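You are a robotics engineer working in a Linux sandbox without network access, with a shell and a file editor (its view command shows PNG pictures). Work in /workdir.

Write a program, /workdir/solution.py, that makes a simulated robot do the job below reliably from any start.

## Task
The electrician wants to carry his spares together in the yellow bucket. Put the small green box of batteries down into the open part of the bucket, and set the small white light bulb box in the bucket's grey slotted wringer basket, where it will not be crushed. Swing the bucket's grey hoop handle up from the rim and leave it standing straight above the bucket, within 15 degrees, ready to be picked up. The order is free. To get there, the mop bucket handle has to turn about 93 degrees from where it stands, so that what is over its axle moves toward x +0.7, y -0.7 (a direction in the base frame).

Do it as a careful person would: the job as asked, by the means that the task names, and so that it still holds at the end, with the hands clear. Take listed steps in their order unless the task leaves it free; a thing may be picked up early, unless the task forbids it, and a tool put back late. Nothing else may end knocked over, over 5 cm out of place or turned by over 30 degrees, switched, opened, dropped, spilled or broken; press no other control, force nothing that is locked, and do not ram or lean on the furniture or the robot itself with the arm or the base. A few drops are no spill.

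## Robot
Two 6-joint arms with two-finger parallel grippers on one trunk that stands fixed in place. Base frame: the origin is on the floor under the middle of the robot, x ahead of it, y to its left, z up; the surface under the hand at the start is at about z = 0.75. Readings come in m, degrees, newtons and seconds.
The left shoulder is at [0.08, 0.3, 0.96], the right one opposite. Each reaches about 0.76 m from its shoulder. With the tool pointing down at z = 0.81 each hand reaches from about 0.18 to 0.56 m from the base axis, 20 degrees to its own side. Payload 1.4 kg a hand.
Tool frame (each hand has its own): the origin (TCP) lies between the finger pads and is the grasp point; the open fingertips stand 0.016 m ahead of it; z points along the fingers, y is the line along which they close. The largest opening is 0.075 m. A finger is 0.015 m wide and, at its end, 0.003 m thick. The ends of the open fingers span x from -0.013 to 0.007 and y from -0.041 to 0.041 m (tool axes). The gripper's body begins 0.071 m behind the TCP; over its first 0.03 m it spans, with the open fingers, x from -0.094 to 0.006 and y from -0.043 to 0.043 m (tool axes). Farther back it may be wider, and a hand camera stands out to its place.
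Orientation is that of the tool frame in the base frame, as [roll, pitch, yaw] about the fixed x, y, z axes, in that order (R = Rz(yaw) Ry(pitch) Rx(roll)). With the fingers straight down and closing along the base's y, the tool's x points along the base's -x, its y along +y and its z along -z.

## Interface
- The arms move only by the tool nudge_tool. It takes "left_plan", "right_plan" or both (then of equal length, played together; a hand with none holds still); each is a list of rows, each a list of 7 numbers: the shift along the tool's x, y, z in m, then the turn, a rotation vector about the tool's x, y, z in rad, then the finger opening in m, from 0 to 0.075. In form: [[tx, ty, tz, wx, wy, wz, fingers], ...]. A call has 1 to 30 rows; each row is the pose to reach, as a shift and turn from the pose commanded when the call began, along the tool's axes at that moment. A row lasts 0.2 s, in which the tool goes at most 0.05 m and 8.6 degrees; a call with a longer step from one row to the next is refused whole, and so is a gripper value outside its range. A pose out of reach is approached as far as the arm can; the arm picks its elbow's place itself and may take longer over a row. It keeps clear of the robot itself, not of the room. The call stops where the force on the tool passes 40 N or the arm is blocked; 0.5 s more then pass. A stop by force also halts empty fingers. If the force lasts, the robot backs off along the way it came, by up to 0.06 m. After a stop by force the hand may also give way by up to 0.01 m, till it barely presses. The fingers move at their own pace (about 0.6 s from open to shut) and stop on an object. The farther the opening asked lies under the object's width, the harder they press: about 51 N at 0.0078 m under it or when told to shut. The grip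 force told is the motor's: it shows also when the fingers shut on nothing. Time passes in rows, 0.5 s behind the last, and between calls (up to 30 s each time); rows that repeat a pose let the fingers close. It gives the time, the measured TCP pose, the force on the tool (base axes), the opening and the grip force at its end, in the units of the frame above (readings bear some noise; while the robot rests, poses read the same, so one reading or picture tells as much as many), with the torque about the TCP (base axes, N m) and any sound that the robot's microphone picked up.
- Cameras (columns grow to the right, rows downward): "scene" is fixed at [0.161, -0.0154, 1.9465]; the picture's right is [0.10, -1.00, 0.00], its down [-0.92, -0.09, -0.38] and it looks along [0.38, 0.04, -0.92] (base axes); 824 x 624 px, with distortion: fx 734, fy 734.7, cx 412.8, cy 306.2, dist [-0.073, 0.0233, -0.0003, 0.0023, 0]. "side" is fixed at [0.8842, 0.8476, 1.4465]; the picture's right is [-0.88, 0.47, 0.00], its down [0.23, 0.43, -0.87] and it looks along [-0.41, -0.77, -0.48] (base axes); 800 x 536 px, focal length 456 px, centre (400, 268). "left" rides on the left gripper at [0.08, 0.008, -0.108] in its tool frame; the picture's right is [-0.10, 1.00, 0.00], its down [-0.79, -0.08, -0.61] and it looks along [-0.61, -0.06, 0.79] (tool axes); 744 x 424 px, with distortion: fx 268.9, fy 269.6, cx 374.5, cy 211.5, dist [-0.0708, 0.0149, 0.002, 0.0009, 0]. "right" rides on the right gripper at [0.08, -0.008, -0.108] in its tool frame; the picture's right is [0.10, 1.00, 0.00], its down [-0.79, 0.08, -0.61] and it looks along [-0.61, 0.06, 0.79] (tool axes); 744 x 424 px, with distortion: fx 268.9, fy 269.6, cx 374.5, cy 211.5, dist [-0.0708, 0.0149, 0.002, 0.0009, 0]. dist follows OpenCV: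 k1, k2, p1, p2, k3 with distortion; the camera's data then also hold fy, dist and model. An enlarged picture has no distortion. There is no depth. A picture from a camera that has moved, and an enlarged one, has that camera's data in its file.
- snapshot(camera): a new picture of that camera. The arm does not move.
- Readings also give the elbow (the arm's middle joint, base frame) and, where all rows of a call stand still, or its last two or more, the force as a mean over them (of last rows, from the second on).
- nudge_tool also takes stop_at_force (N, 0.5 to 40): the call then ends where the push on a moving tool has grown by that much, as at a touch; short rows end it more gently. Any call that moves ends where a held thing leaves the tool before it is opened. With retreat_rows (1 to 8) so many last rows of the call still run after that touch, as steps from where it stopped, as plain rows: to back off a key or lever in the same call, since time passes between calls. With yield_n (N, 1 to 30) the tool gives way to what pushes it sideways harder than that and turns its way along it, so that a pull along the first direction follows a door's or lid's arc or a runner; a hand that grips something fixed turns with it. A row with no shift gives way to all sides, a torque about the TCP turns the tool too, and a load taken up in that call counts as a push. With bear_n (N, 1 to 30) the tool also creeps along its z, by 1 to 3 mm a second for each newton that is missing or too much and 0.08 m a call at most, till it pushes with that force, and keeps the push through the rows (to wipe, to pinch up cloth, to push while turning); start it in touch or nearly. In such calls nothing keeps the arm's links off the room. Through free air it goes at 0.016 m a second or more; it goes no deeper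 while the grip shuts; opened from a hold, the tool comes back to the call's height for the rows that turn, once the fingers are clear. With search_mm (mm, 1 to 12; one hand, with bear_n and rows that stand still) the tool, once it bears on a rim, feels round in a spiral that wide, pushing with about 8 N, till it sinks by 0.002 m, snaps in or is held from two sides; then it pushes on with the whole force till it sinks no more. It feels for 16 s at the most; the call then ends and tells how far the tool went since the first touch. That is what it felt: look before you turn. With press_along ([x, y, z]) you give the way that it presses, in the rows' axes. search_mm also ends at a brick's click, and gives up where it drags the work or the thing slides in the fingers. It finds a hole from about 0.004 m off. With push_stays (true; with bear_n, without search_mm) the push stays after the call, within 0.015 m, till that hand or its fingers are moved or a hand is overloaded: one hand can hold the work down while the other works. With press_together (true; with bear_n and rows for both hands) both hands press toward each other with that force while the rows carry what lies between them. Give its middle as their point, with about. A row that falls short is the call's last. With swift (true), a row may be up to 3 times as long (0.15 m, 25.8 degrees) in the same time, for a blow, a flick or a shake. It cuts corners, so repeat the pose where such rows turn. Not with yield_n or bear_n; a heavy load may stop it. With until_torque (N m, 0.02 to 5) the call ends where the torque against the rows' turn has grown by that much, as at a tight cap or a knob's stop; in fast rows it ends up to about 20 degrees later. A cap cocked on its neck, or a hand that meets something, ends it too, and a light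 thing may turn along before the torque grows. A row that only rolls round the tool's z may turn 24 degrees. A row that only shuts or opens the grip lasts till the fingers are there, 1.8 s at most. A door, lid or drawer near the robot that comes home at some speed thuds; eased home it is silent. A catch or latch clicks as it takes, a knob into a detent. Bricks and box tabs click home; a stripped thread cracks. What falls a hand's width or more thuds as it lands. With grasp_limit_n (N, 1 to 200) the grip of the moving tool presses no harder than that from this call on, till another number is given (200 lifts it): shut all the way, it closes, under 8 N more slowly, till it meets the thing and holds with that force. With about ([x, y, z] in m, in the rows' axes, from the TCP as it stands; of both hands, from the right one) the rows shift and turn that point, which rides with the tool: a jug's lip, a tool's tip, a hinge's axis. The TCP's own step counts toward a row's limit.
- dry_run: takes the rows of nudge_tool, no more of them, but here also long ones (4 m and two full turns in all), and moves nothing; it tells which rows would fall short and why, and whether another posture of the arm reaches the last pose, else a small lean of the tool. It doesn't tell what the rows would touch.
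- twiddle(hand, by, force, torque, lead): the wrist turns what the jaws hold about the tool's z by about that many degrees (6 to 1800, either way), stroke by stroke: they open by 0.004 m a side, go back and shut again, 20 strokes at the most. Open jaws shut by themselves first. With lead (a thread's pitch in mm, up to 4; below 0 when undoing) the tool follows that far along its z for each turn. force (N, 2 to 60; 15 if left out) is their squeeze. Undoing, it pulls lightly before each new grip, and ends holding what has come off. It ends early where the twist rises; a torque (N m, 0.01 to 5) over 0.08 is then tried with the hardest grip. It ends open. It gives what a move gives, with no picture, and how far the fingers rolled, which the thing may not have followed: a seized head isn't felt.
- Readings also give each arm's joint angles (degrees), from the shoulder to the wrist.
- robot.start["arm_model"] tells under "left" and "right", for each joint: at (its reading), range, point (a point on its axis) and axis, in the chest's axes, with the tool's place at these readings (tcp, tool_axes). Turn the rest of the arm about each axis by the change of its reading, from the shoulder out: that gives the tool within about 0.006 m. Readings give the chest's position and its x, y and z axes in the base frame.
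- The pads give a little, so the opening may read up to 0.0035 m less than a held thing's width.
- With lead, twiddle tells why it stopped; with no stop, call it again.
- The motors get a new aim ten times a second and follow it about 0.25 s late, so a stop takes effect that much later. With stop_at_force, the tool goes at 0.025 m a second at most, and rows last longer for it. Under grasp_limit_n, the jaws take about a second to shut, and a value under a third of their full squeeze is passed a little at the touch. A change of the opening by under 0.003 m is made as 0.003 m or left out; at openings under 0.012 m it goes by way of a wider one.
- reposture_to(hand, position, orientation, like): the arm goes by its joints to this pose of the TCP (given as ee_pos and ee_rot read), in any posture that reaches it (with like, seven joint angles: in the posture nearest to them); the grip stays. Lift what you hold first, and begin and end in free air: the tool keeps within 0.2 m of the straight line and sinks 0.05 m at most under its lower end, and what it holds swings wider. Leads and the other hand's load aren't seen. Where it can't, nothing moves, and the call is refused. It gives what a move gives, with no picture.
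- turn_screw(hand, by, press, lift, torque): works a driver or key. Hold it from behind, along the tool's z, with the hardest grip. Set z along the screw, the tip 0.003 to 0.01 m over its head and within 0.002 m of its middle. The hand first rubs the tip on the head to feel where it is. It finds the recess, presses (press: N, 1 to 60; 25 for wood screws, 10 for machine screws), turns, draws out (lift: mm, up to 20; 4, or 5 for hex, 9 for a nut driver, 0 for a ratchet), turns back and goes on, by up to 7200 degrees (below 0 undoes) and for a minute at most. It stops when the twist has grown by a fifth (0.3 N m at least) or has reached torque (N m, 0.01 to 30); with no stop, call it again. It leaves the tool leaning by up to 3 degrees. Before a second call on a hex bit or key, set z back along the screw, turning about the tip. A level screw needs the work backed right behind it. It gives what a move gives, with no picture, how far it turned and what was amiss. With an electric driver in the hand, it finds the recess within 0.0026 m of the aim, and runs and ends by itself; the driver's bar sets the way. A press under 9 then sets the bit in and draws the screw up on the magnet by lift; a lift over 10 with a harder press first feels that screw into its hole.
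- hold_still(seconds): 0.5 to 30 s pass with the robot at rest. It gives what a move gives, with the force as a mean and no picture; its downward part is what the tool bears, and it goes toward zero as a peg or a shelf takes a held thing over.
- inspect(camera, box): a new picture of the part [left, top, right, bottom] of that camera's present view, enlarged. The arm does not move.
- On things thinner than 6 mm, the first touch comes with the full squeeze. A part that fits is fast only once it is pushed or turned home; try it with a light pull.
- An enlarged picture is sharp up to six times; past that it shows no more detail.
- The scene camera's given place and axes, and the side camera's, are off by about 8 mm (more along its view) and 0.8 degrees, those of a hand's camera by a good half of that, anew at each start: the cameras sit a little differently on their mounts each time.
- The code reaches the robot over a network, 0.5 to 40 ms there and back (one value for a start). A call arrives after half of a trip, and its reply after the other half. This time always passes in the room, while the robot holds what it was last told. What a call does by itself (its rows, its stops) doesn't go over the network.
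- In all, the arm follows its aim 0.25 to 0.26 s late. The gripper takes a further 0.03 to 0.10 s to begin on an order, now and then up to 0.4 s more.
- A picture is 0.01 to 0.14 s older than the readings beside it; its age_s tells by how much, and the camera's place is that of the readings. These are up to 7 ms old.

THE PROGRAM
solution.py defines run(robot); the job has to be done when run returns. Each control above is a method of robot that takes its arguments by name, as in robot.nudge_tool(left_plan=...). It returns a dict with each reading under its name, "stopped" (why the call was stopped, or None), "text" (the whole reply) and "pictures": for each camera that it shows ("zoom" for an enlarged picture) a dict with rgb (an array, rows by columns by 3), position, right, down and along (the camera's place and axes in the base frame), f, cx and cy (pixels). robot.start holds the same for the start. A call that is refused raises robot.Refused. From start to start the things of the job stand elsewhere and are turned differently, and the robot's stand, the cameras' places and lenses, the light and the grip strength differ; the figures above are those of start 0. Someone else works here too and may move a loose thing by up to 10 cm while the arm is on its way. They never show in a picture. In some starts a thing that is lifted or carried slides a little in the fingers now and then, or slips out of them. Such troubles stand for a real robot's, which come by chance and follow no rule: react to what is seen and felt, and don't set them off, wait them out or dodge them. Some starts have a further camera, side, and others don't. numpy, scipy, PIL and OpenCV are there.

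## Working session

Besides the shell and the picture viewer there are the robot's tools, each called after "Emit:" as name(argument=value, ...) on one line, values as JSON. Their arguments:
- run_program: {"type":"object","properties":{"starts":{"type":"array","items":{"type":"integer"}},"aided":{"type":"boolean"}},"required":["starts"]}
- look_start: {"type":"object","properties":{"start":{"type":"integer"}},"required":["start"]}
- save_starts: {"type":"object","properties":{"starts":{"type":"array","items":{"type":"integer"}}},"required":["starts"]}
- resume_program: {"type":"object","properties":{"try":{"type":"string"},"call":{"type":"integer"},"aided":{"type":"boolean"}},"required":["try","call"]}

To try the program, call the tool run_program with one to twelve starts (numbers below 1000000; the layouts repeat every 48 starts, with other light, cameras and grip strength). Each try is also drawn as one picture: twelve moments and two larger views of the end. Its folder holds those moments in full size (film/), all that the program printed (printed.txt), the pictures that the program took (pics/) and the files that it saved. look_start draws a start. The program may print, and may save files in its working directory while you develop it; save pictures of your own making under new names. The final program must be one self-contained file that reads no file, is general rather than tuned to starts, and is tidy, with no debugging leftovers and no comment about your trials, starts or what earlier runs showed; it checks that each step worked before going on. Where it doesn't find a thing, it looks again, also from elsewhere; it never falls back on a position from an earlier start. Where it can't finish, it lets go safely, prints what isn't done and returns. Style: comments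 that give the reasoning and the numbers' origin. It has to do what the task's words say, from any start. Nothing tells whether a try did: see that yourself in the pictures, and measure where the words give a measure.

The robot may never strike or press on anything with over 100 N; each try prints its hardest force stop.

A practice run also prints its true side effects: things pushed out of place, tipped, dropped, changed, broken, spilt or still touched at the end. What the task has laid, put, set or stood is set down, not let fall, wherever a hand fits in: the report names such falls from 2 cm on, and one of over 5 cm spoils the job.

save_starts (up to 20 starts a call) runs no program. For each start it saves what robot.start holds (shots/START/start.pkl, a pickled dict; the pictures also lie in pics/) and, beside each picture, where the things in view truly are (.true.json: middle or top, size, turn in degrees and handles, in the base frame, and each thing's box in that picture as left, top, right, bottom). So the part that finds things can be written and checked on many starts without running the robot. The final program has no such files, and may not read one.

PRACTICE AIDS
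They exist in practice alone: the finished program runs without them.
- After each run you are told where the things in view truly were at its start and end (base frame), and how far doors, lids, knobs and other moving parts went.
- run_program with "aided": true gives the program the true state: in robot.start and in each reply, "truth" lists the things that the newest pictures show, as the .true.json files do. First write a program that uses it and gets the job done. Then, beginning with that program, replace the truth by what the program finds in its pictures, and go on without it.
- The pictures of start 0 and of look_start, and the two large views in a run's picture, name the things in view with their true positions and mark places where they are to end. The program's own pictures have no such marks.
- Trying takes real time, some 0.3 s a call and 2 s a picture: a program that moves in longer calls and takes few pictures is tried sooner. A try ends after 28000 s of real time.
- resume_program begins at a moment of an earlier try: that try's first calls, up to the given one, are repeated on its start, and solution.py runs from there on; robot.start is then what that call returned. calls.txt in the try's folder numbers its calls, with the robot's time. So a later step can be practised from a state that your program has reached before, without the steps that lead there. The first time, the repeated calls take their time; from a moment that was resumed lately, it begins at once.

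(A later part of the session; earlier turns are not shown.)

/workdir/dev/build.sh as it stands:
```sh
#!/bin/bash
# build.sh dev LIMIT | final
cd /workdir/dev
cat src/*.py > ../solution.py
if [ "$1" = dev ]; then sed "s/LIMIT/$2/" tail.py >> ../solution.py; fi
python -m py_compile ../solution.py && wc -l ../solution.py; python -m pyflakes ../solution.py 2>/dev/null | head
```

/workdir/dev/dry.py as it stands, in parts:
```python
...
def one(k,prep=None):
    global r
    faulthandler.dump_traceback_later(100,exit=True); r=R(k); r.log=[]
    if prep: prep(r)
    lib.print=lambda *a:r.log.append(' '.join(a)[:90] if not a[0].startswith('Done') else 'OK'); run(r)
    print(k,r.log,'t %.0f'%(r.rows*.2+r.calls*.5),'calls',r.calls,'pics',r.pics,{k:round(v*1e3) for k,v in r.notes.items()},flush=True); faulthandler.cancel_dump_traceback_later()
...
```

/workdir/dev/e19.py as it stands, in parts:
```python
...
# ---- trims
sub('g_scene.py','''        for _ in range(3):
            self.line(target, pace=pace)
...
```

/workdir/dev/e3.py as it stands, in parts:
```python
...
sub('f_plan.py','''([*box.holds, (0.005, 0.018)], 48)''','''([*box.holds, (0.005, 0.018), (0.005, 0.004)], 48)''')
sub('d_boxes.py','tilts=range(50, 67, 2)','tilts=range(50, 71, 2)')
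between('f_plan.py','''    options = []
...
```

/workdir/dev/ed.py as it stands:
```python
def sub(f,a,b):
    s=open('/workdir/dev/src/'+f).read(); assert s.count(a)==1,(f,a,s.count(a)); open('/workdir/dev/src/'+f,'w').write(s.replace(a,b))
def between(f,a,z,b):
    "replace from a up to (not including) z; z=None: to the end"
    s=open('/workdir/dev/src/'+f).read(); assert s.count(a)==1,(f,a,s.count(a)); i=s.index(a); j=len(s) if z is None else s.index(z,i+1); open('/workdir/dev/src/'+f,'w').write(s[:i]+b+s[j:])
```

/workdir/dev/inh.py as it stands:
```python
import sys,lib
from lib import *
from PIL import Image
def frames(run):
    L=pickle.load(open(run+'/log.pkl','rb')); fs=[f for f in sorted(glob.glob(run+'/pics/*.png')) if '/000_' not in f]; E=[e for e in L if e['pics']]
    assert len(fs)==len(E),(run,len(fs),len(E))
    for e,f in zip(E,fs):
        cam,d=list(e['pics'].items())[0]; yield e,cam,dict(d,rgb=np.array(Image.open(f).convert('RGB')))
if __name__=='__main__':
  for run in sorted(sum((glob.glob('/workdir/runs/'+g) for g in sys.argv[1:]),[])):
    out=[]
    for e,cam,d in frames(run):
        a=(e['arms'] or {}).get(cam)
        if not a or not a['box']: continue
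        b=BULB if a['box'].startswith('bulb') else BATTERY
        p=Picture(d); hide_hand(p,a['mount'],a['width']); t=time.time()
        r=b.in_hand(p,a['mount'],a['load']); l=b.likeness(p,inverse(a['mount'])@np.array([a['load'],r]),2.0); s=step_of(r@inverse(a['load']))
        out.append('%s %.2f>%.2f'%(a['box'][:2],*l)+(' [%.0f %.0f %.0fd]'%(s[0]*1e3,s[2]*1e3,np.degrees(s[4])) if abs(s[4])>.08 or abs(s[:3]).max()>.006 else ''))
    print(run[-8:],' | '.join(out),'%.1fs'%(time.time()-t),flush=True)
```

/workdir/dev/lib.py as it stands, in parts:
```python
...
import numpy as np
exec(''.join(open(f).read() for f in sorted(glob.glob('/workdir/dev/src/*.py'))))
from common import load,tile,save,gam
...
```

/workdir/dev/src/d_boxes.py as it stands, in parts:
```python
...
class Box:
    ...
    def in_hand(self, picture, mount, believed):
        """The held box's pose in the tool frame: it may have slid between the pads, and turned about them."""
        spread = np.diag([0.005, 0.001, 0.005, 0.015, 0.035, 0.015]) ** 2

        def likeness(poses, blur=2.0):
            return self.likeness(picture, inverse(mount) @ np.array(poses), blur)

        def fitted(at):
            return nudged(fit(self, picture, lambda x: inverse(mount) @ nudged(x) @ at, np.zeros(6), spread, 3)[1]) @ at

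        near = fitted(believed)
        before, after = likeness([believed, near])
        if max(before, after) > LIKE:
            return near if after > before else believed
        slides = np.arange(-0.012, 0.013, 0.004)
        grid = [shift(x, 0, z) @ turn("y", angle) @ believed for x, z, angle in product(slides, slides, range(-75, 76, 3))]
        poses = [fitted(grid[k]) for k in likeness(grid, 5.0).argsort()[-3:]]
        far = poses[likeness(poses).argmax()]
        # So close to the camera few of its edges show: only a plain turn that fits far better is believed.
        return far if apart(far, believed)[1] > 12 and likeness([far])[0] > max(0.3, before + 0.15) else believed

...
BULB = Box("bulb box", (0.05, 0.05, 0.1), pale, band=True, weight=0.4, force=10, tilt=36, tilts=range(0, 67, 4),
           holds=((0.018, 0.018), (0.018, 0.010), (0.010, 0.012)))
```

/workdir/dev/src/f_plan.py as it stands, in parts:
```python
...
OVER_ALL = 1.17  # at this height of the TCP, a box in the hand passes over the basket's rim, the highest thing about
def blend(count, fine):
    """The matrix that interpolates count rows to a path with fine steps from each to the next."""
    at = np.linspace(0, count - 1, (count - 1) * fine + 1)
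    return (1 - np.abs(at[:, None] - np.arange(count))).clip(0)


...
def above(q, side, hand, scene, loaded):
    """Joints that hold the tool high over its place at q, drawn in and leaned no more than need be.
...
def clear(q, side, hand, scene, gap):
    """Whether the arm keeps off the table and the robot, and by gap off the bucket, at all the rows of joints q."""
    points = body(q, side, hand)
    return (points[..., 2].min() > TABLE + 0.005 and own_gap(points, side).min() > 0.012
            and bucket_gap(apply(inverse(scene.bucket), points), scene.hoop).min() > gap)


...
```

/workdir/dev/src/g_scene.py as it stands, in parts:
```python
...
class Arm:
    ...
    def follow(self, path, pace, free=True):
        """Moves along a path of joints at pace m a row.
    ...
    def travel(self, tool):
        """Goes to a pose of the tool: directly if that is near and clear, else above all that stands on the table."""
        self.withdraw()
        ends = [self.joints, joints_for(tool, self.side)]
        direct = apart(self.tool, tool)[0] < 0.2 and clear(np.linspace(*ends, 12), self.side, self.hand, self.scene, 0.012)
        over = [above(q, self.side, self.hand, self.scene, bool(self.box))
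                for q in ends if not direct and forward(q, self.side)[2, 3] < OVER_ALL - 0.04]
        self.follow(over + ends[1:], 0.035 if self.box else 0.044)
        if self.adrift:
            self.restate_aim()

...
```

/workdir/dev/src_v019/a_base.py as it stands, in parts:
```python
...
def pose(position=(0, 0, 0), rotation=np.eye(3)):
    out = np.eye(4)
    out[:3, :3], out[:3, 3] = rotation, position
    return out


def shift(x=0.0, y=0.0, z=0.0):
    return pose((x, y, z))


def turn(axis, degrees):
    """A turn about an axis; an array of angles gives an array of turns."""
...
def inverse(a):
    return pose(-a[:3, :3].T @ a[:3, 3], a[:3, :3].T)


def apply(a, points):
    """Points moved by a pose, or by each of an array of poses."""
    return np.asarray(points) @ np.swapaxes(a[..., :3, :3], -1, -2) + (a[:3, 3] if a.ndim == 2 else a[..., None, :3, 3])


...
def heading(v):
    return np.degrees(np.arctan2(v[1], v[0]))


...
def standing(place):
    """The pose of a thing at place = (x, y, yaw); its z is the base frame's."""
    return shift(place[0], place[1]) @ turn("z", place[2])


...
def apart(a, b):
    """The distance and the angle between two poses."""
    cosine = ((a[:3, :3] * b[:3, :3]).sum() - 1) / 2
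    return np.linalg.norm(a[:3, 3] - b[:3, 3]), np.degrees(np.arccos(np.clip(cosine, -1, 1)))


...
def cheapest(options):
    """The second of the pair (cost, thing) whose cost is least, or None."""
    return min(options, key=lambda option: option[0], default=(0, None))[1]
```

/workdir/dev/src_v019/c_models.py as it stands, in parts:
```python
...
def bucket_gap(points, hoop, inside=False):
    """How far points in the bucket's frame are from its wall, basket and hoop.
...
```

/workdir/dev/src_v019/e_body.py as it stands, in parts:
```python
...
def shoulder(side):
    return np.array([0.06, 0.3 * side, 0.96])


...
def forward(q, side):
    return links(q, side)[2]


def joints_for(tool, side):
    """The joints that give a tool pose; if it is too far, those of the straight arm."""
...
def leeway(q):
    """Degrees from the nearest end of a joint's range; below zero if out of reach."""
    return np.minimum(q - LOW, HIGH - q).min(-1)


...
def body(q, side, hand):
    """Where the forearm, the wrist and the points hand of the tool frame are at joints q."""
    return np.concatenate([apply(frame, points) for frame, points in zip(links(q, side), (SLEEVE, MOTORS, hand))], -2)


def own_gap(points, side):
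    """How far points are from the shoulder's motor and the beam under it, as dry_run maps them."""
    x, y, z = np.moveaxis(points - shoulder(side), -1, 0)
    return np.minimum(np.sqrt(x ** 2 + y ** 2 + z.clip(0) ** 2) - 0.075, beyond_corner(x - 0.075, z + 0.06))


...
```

```bash
cd /workdir; d=runs/019_start107; grep -n "line_up_battery" $d/trace.txt | head -3; awk '/line_up_battery/{f=1} f' $d/trace.txt | grep -v "measure_bucket\|HOOP\| open " | cut -c1-215 | head -60
```

```text
59:  87.4 #40    line_up_battery 
127: 175.0 #82    line_up_battery 
138: 187.6 #86    line_up_battery 
  87.4 #40    line_up_battery 
  87.4 #42     enlarged 24: [(0.7, [0.807, 0.293, 0.78]), (0.51, [0.812, 0.288, 0.78]), (0.45, [0.802, 0.314, 0.78])] true ([0.795, 0.288, 0.78], 76.0, 0)
  92.3 #43     follow l err [ 0.7 -1.6  3.3] 0.6deg sag [ -2.  -2. -12.] q [ 1. 60. 44. 30. 90.  0.] F [-3.9, 0.1, 2.3] w 0.0749 f [ 0.   0.  -0.2]
  92.3 #44     close_up [0.8126 0.2767 0.7795] yaw 74.2 up [0.   0.01 1.  ] like 0.66 believed [0.8065 0.293  0.78  ] like 0.13 true ([0.795, 0.288, 0.78], 76.0, 0)
  92.3 #44     handle battery box
  96.0 #45      follow l err [ 1.9 -0.6 17.8] 1.2deg sag [ -2.  -1. -10.] q [  9.  58.  68.  -5. 110.  12.] F [6.3, -0.7, 0.8] w 0.0749 f [ 0.   0.  -0.8]
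  96.0 #46      close_up [0.8169 0.2788 0.781 ] yaw 76.5 up [-0.    0.02  1.  ] like 0.70 believed [0.8126 0.2767 0.7795] like 0.64 true ([0.795, 0.288, 0.78], 76.0, 0)
  98.2 #47      follow l err [-3.7  0.8 -7.4] 1.0deg sag [ 2. -2. -4.] q [ 10.  60.  67.  -6. 113.  13.] F [-4.8, 1.5, 1.6] w 0.0749 f [ 0.   0.  -0.3]
 100.3 #48      follow l err [ 0.2  0.1 -2.8] 0.3deg sag [ 3. -3. 13.] q [ 10.  60.  66.  -6. 113.  13.] F [2.9, -0.3, -1.0] w 0.0749 f [ 0.   0.  -0.1]
 100.3 #48      push R 0.757 askew 78 tool [0.7687 0.259  0.7954] az 17 tilt 62
 103.4 #49       follow l err [ 2.4 -0.7  4.3] 0.5deg sag [ -5.   3. -15.] q [  8.  82.  31.   6. 111.  12.] F [4.9, -0.9, 1.4] w 0.0749 f [ 0.   0.  -0.4]
 105.3 #50       follow l err [-1.9  0.1 -4.4] 0.6deg sag [ 4.  2. 12.] q [  7.  82.  34.   5. 111.  12.] F [0.7, -1.0, -1.4] w 0.0749 f [ 0.   0.  -0.1]
 107.1 #51       follow l err [ 1.2 -0.3  2.4] 0.6deg sag [ 4.  1. 14.] q [  8.  82.  33.   5. 111.  12.] F [-0.2, 1.2, -1.4] w 0.0749 f [ 0.   0.  -0.2]
 113.2 #52       follow l err [-2.1  5.4 -5.9] 1.0deg sag [-2.  1. -6.] q [-6. 77. 44. -2. 84. -4.] F [-16.2, -2.1, 3.5] w 0.0749 f [-0.1  1.2 -0.2]
 115.1 #53       follow l err [-0.4  0.6 -1.4] 0.3deg sag [ 2.  1. 10.] q [-6. 61. 65. -7. 83. -4.] F [8.2, 1.0, -1.9] w 0.0749 f [0. 0. 0.]
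 115.1 #53     handle load 
 117.0 #54     follow l err [ -1.8  -0.7 -14.5] 1.4deg sag [ 0. -1.  6.] q [ 2. 65. 38. 33. 90.  0.] F [-6.8, 0.9, -0.5] w 0.0749 f [0.  0.  0.6]
 117.0 #55     close_up [0.8293 0.3005 0.7781] yaw 62.4 up [ 0.01 -0.    1.  ] like 0.55 believed [0.8126 0.2767 0.7795] like 0.22 true ([0.802, 0.311, 0.78], 62.0, 0)
 117.0 #55     handle battery box
 121.2 #56      follow l err [ 0.3 -0.2 -0. ] 0.4deg sag [ 3. -2. 13.] q [  5.  59.  70. -10. 106.   8.] F [5.1, -0.7, -1.7] w 0.0749 f [0.  0.  0.6]
 121.2 #57      close_up [0.8209 0.3003 0.7797] yaw 61.0 up [-0.01  0.01  1.  ] like 0.66 believed [0.8293 0.3005 0.7781] like 0.48 true ([0.802, 0.311, 0.78], 62.0, 0)
 123.9 #58      follow l err [ 0.2 -0.2 -0.4] 0.2deg sag [ 1.  2. 10.] q [ 1. 58. 71. -9. 92.  1.] F [2.9, -0.3, -2.0] w 0.0749 f [0.  0.  0.6]
 123.9 #58      push R 0.761 askew 61 tool [0.7692 0.2941 0.7887] az 1 tilt 60
 126.8 #59       follow l err [2.6 0.1 3.8] 0.5deg sag [ -3.   1. -10.] q [ 1. 79. 38.  2. 92.  1.] F [-3.9, -0.6, 0.8] w 0.0749 f [0.  0.  0.3]
 128.6 #60       follow l err [ 0.8 -0.4  1.8] 0.6deg sag [ 3. -0. 11.] q [ 1. 79. 40.  1. 92.  1.] F [6.9, -0.3, -1.8] w 0.0749 f [0.  0.  0.2]
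 132.3 #61       follow l err [ 0.8  4.6 -1.4] 0.9deg sag [-4.  2. -8.] q [-5. 82. 33.  5. 88. -2.] F [-3.2, -1.4, 1.0] w 0.0749 f [-0.1  1.2  0.2]
 134.4 #62       follow l err [ -7.9  -0.4 -14.9] 1.8deg sag [10.  3. 24.] q [-5. 64. 61. -3. 87. -2.] F [-4.5, -1.2, -1.8] w 0.0749 f [0. 0. 0.]
 134.4 #62     handle load 
 135.9 #63     follow l err [-0.6  0.8 -2.4] 0.2deg sag [-1. -2.  8.] q [-0. 54. 68.  3. 90.  0.] F [6.1, 1.1, -1.4] w 0.0749 f [0.  0.  0.2]
 135.9 #64     close_up [0.8262 0.3131 0.78  ] yaw 52.4 up [ 0.01 -0.    1.  ] like 0.65 believed [0.8293 0.3005 0.7781] like 0.28 true ([0.808, 0.325, 0.78], 53.0, 0)
 135.9 #64     handle battery box
 138.4 #65      follow l err [-0.3 -0.4 -1.5] 0.3deg sag [-2.  4. -9.] q [ -0.  56.  75. -14.  92.   1.] F [3.6, 0.0, 1.0] w 0.0749 f [0.  0.  0.3]
 138.4 #66      close_up [0.8231 0.3167 0.7808] yaw 51.4 up [0.   0.01 1.  ] like 0.65 believed [0.8262 0.3131 0.78  ] like 0.43 true ([0.808, 0.325, 0.78], 53.0, 0)
 142.2 #67      follow l err [-0.3  0.1 -1.8] 0.2deg sag [ 4. -2. 15.] q [  0.  56.  74. -10.  96.   4.] F [-2.6, 0.1, -2.5] w 0.0749 f [0.  0.  0.4]
 142.2 #67      push R 0.763 askew 50 tool [0.7613 0.3148 0.7899] az 6 tilt 60
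 144.9 #68       follow l err [-0.6  0.5 -0.9] 0.2deg sag [-1.  1. -6.] q [-0. 75. 47. -2. 95.  3.] F [-10.0, -0.2, 2.5] w 0.0749 f [0.  0.  0.5]
 148.8 #69       follow l err [1.4 5.9 2. ] 1.0deg sag [-3.  1. -8.] q [-6. 84. 29.  7. 91.  0.] F [5.1, 0.3, 0.8] w 0.0749 f [0.1 1.2 0.5]
 150.9 #70       follow l err [ -6.6  -0.7 -12.1] 1.7deg sag [ 9. -1. 21.] q [-6. 64. 59. -2. 91. -0.] F [5.3, 0.5, -3.0] w 0.0749 f [0. 0. 0.]
 150.9 #70     handle load 
 152.4 #71     follow l err [-0.5  0.1 -1.2] 0.3deg sag [-1. -4.  7.] q [-1. 53. 69.  3. 90.  0.] F [6.7, 1.2, -1.8] w 0.0749 f [0.  0.  0.1]
 152.4 #72     close_up [0.8299 0.3184 0.7801] yaw 48.1 up [ 0.01 -0.    1.  ] like 0.67 believed [0.8262 0.3131 0.78  ] like 0.35 true ([0.812, 0.331, 0.78], 49.0, 0)
 152.4 #72     handle battery box
 155.0 #73      follow l err [-1.2  1.6 -1.7] 0.5deg sag [-2.  2. -9.] q [ -1.  56.  78. -17.  92.   1.] F [1.2, -0.6, 1.6] w 0.0749 f [0.  0.  0.2]
 155.0 #74      close_up [0.8276 0.3223 0.7803] yaw 47.5 up [0.01 0.01 1.  ] like 0.64 believed [0.8299 0.3184 0.7801] like 0.41 true ([0.812, 0.331, 0.78], 49.0, 0)
 158.7 #75      follow l err [-0.1 -0.1 -3.1] 0.1deg sag [ 0. -2. -2.] q [  0.  56.  77. -14.  97.   4.] F [-4.1, 0.5, 0.2] w 0.0749 f [0.  0.  0.4]
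 158.7 #75      push R 0.768 askew 46 tool [0.7626 0.3227 0.7948] az 8 tilt 62
 161.4 #76       follow l err [0.9 0.4 0.1] 0.3deg sag [-2.  2. -7.] q [-1. 75. 48. -5. 96.  3.] F [-13.0, -1.7, 2.4] w 0.0749 f [0.  0.  0.4]
 165.3 #77       follow l err [1.8 4.9 1.1] 0.9deg sag [-3.  2. -8.] q [-6. 85. 27.  6. 92.  1.] F [6.3, -0.9, 0.4] w 0.0749 f [0.2 1.2 0.4]
 167.7 #78       follow l err [ 2.7  0.9 13.5] 2.3deg sag [-1. -3. -4.] q [-6. 63. 59. -7. 92.  0.] F [-10.4, -1.2, -0.2] w 0.0749 f [0. 0. 0.]
 167.7 #78     handle load 
 169.2 #79     follow l err [ -9.    0.3 -16.2] 2.2deg sag [ 8. -4. 22.] q [-1. 55. 68.  4. 90. -0.] F [-1.3, -0.9, -4.5] w 0.0749 f [0.  0.  0.6]
 169.2 #80     close_up [0.8463 0.3237 0.7968] yaw 45.4 up [ 0.02 -0.02  1.  ] like 0.66 believed [0.8299 0.3184 0.7801] like 0.15 true ([0.816, 0.336, 0.78], 47.0, 0)
 169.2 #80     handle battery box
 169.2 #80   PRINT Trouble with putting the battery box in the bucket: the battery box is out of reach.
 169.2 #80   find_bucket 
 175.0 #81    follow l err [1. 3. 1.] 1.0deg sag [-4. -2.  0.] q [-25. -10.  90.  50.  91.   0.] F [2.8, 0.7, 2.2] w 0.0749 f [0.  0.  0.5]
 175.0 #82   stow_battery 
 175.0 #82    line_up_battery 
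 181.0 #83     follow l err [ 1.  -3.9  1.8] 0.7deg sag [ -2.   0. -11.] q [-1. 58. 56. 11. 90. -0.] F [-1.8, 0.4, 1.3] w 0.0749 f [ 0.   0.  -0.1]
 181.0 #84     close_up [0.8355 0.3244 0.7789] yaw 45.7 up [0.   0.01 1.  ] like 0.70 believed [0.8463 0.3237 0.7968] like 0.36 true ([0.816, 0.336, 0.78], 47.0, 0)
```

```bash
cd /workdir/dev; cat > /tmp/e2.py <<'EOF'
import sys; sys.path.insert(0,'/workdir/dev')
from ed import *
sub('d_boxes.py','range(-75, 76, 3))]','range(0, 76, 3))]')
sub('d_boxes.py','''        slides = np.arange(-0.012''','''        # Its weight, or a touch on the way up, may have made it droop.
        slides = np.arange(-0.012''')
EOF
python /tmp/e2.py; (OMP_NUM_THREADS=1 timeout 500 python inh.py '019_*' '018_*' | grep "\[") & 
cat > d2.py <<'EOF'
import dry,lib
from dry import *
_a=lib.above
def ab(q,side,hand,scene,loaded):
    t=time.time(); r_=_a(q,side,hand,scene,loaded); a,b=forward(q,side),forward(r_,side)
    if loaded: dry.r.log.append('up back %.0f lean %.0f lee %.0f (%.2fs)'%(1e3*np.linalg.norm((a-b)[:2,3]),apart(a,b)[1],leeway(r_),time.time()-t))
    return r_
lib.above=ab
def prep(r): r.box[BULB]=standing((.409,-.069,129))@shift(z=.775)@turn('x',90)
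one(7,prep)
for k in (1,18,22): one(k)
EOF
OMP_NUM_THREADS=1 timeout 550 python d2.py; wait
```

```text
7 ['up back 180 lean 60 lee 9 (0.04s)', 'clr 7 uv -66 0 lean 8', 'twist', 'push 87 aside 27', 'swing', 'up back 0 lean 40 lee 26 (0.04s)', 'clr 7 uv 59 32 lean 18 ld 12 28', 'swing', 'OK'] t 225 calls 95 pics 40 {'find_bucket:flask': 15, 'handle:bucket': 9, 'lower:bucket': -3, 'handle:table': -3}
1 ['up back 0 lean 10 lee 15 (0.04s)', 'clr 22 uv -67 1 lean 2', 'swing', 'up back 0 lean 40 lee 27 (0.04s)', 'clr 6 uv 58 21 lean 20 ld 12 18', 'swing', 'OK'] t 189 calls 81 pics 36 {'find_bucket:flask': 10, 'lower:bucket': 4}
18 ['up back 0 lean 10 lee 17 (0.04s)', 'clr 21 uv -67 1 lean 2', 'swing', 'up back 0 lean 40 lee 28 (0.04s)', 'clr 8 uv 56 26 lean 20 ld 13 27', 'swing', 'OK'] t 192 calls 82 pics 36 {'lower:bucket': 7}
22 ['up back 0 lean 10 lee 11 (0.04s)', 'clr 21 uv -67 0 lean 4', 'swing', 'up back 0 lean 40 lee 25 (0.04s)', 'clr 8 uv 59 29 lean 18 ld 12 29', 'swing', 'OK'] t 187 calls 80 pics 36 {'lower:bucket': 3}
_start59 bu 0.32>0.63 [3 6 2d] | bu 0.64>0.64 | bu 0.71>0.71 0.7s
_start86 bu 0.54>0.59 | bu 0.62>0.67 | bu 0.67>0.69 | ba 0.35>0.57 [3 1 17d] | ba 0.36>0.56 [3 1 17d] | ba 0.39>0.56 [3 1 17d] 1.1s
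start103 bu 0.19>0.35 [9 -12 40d] | bu 0.15>0.44 [-5 0 49d] | bu 0.19>0.46 [2 9 62d] | bu 0.19>0.49 [3 8 59d] | bu 0.10>0.10 | bu 0.17>0.56 [10 12 78d] | bu 0.15>0.43 [13 7 69d] | bu 0.06>0.06 | bu 0.07>0.07 | ba 0.39>0.39 | ba 0.37>0.37 | ba 0.41>0.41 0.5s
start124 bu 0.34>0.69 [9 9 1d] | bu 0.68>0.68 | bu 0.72>0.73 1.3s
```

```bash
cd /workdir/dev; sed "s#/workdir/dev/src/#/workdir/dev/src_v019/#" lib.py > /tmp/lib.py; cp dry.py common.py /tmp/; (cd /tmp; OMP_NUM_THREADS=1 timeout 250 python dry.py "[1,7]") ; diff -r src src_v019 | grep -c '^[<>]'; grep -n "def above" -A18 src/f_plan.py
```

```text
1 ['clr 22 uv -67 1 lean 2', 'swing', 'clr 6 uv 58 21 lean 20 ld 12 18', 'swing', 'OK'] t 187 calls 79 pics 36 {'find_bucket:flask': 10, 'lower:bucket': 4}
7 ['clr 22 uv -67 1 lean 0', 'twist', 'push 87 aside 27', 'swing', 'clr 7 uv 59 32 lean 18 ld 12 28', 'swing', 'OK'] t 221 calls 93 pics 40 {'find_bucket:flask': 15, 'handle:table': -3, 'lower:bucket': 5}
52
94:def above(q, side, hand, scene, loaded):
95-    """Joints that hold the tool high over its place at q, drawn in and leaned no more than need be.
96-
97-    The way between has to pass the bucket's overhanging lip. A loaded hand rather leans than draws in,
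98-    so as not to carry its box out over the table's edge.
99-    """
100-    tool, into = forward(q, side), inverse(scene.bucket)
101-    out = turn("z", heading(tool[:3, 3] - shoulder(side)))
102-    options = []
103-    for back, lean in product((0.0, 0.02, 0.06, 0.1, 0.14, 0.18)[not loaded:], range(0, 61, 10)):
104-        place = shift(*tool[:2, 3], OVER_ALL) @ out @ shift(x=-back) @ turn("y", -lean) @ inverse(out)
105-        raised = joints_for(place @ pose(rotation=tool[:3, :3]), side)
106-        gaps = bucket_gap(apply(into, body(np.linspace(q, raised, 16), side, hand)), scene.hoop).min(1)
107-        options.append(((500 if loaded else 100) * back + lean / 3 + 5 * max(0, 10 - leeway(raised))
108-                        + 3000 * (0.02 - gaps).clip(0).sum(), raised))
109-    return cheapest(options)
110-
111-
112-def clear(q, side, hand, scene, gap):
```

```bash
cd /workdir/dev; cat > /tmp/e2.py <<'EOF'
import sys; sys.path.insert(0,'/workdir/dev')
from ed import *
between('f_plan.py','def above(q, side, hand','def clear(','''def way_up(q, side, hand, scene, loaded):
    """A path of joints that takes the tool from q high over its place, drawn in and leaned no more than need be.

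    From under the bucket's overhanging lip it draws in first. A loaded hand rather leans than draws in,
    so as not to carry its box out over the table's edge.
    """
    tool, into = forward(q, side), inverse(scene.bucket)
    out = turn("z", heading(tool[:3, 3] - shoulder(side)))

    def joints(height, back, lean):
        place = shift(*tool[:2, 3], height) @ out @ shift(x=-back) @ turn("y", -lean) @ inverse(out)
        return joints_for(place @ pose(rotation=tool[:3, :3]), side)

    options = []
    for back, lean, first in product((0.0, 0.02, 0.06, 0.1, 0.14, 0.18)[not loaded:], range(0, 61, 10), (False, True)):
        path = np.array([q] + [joints(tool[2, 3] + 0.06, back, 0)] * first + [joints(OVER_ALL, back, lean)])
        points = body(blend(len(path), 8 if first else 16) @ path, side, hand)
        gaps = np.minimum(bucket_gap(apply(into, points), scene.hoop), own_gap(points, side)).min(1)
        options.append(((500 if loaded else 100) * back + lean / 3 + 10 * first + 5 * max(0, 10 - leeway(path[1:]).min())
                        + 3000 * (0.02 - gaps).clip(0).sum(), list(path[1:])))
    return cheapest(options)


''')
sub('g_scene.py','''        over = [above(q, self.side, self.hand, self.scene, bool(self.box))
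                for q in ends if not direct and forward(q, self.side)[2, 3] < OVER_ALL - 0.04]
        self.follow(over + ends[1:], 0.035 if self.box else 0.044)
''','''        up, down = ([] if direct or forward(q, self.side)[2, 3] > OVER_ALL - 0.04
                    else way_up(q, self.side, self.hand, self.scene, bool(self.box)) for q in ends)
        self.follow(up + down[::-1] + ends[1:], 0.035 if self.box else 0.044)
''')
EOF
python /tmp/e2.py; cat > d2.py <<'EOF'
import dry,lib,sys
from dry import *
_a=lib.way_up
def ab(q,side,hand,scene,loaded):
    t=time.time(); p=_a(q,side,hand,scene,loaded); r_=p[-1]; a,b=forward(q,side),forward(r_,side)
    dry.r.log.append('%s%s%.0f/%.0f%s'%('LR'[side<0],'*'*loaded,1e3*np.linalg.norm((a-b)[:2,3]),apart(a,b)[1],'F'*(len(p)>1))+(' lee %.0f'%leeway(r_) if leeway(r_)<8 else ''))
    return p
lib.way_up=ab
def prep(r): r.box[BULB]=standing((.409,-.069,129))@shift(z=.775)@turn('x',90)
if sys.argv[1]=='a':
    one(7,prep); one(1)
else:
    for k in (18,22,26): one(k)
EOF
(OMP_NUM_THREADS=1 timeout 550 python d2.py a > /tmp/o1 &  OMP_NUM_THREADS=1 timeout 550 python d2.py b > /tmp/o2; wait); cat /tmp/o1 /tmp/o2 | tr -d "'"
```

```text
7 [L20/40, R20/40, R20/0, R*100/10F, clr 7 uv -66 0 lean 8, R20/10, L20/30, twist, push 87 aside 27, swing, L20/20, L20/10, L20/20, L20/20, L*0/40, clr 7 uv 59 32 lean 18 ld 12 28, swing, L20/20, L20/0, OK] t 224 calls 95 pics 40 {find_bucket:flask: 15, handle:bucket: 9, lower:bucket: 4, handle:table: -3}
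1 [L20/40, R20/40, L20/0, R20/0, R20/0, R20/20, R*0/10, clr 22 uv -67 1 lean 2, L20/0, L20/30, swing, L20/30, L20/10, L20/10, L20/30, L*0/40, clr 6 uv 58 21 lean 20 ld 12 18, swing, L20/20, L20/0, OK] t 189 calls 81 pics 36 {find_bucket:flask: 10, lower:bucket: 4}
18 [L20/40, R20/40, R20/0, R*0/10, clr 21 uv -67 1 lean 2, L20/20, swing, L20/20, L20/10, L20/20 lee 7, L20/20, L*0/40, clr 8 uv 56 26 lean 20 ld 13 27, swing, L20/10, L20/0, OK] t 192 calls 82 pics 36 {lower:bucket: 7}
22 [L20/40, R20/50, R20/40, R20/40, R20/20, R*0/10, clr 21 uv -67 0 lean 4, L20/20, swing, L20/20, L20/10, L20/10, L20/20, L*0/40, clr 8 uv 59 29 lean 18 ld 12 29, swing, L20/10, L20/0, OK] t 187 calls 80 pics 36 {lower:bucket: 3}
26 [L20/40, R20/50, R20/40, R20/40, R20/20, R*0/10, clr 21 uv -67 1 lean 4, L20/10, twist, swing, L20/10, L20/10, L20/10, L20/10, L*0/10, clr 7 uv 58 35 lean 16 ld 12 26, swing, L20/10, L20/0, OK] t 204 calls 89 pics 38 {handle:table: 1, lower:bucket: 2}
```

```bash
cd /workdir/dev; rm -rf src_v022; cp -r src src_v022; ./build.sh dev 6000
```

```text
1886 ../solution.py
```

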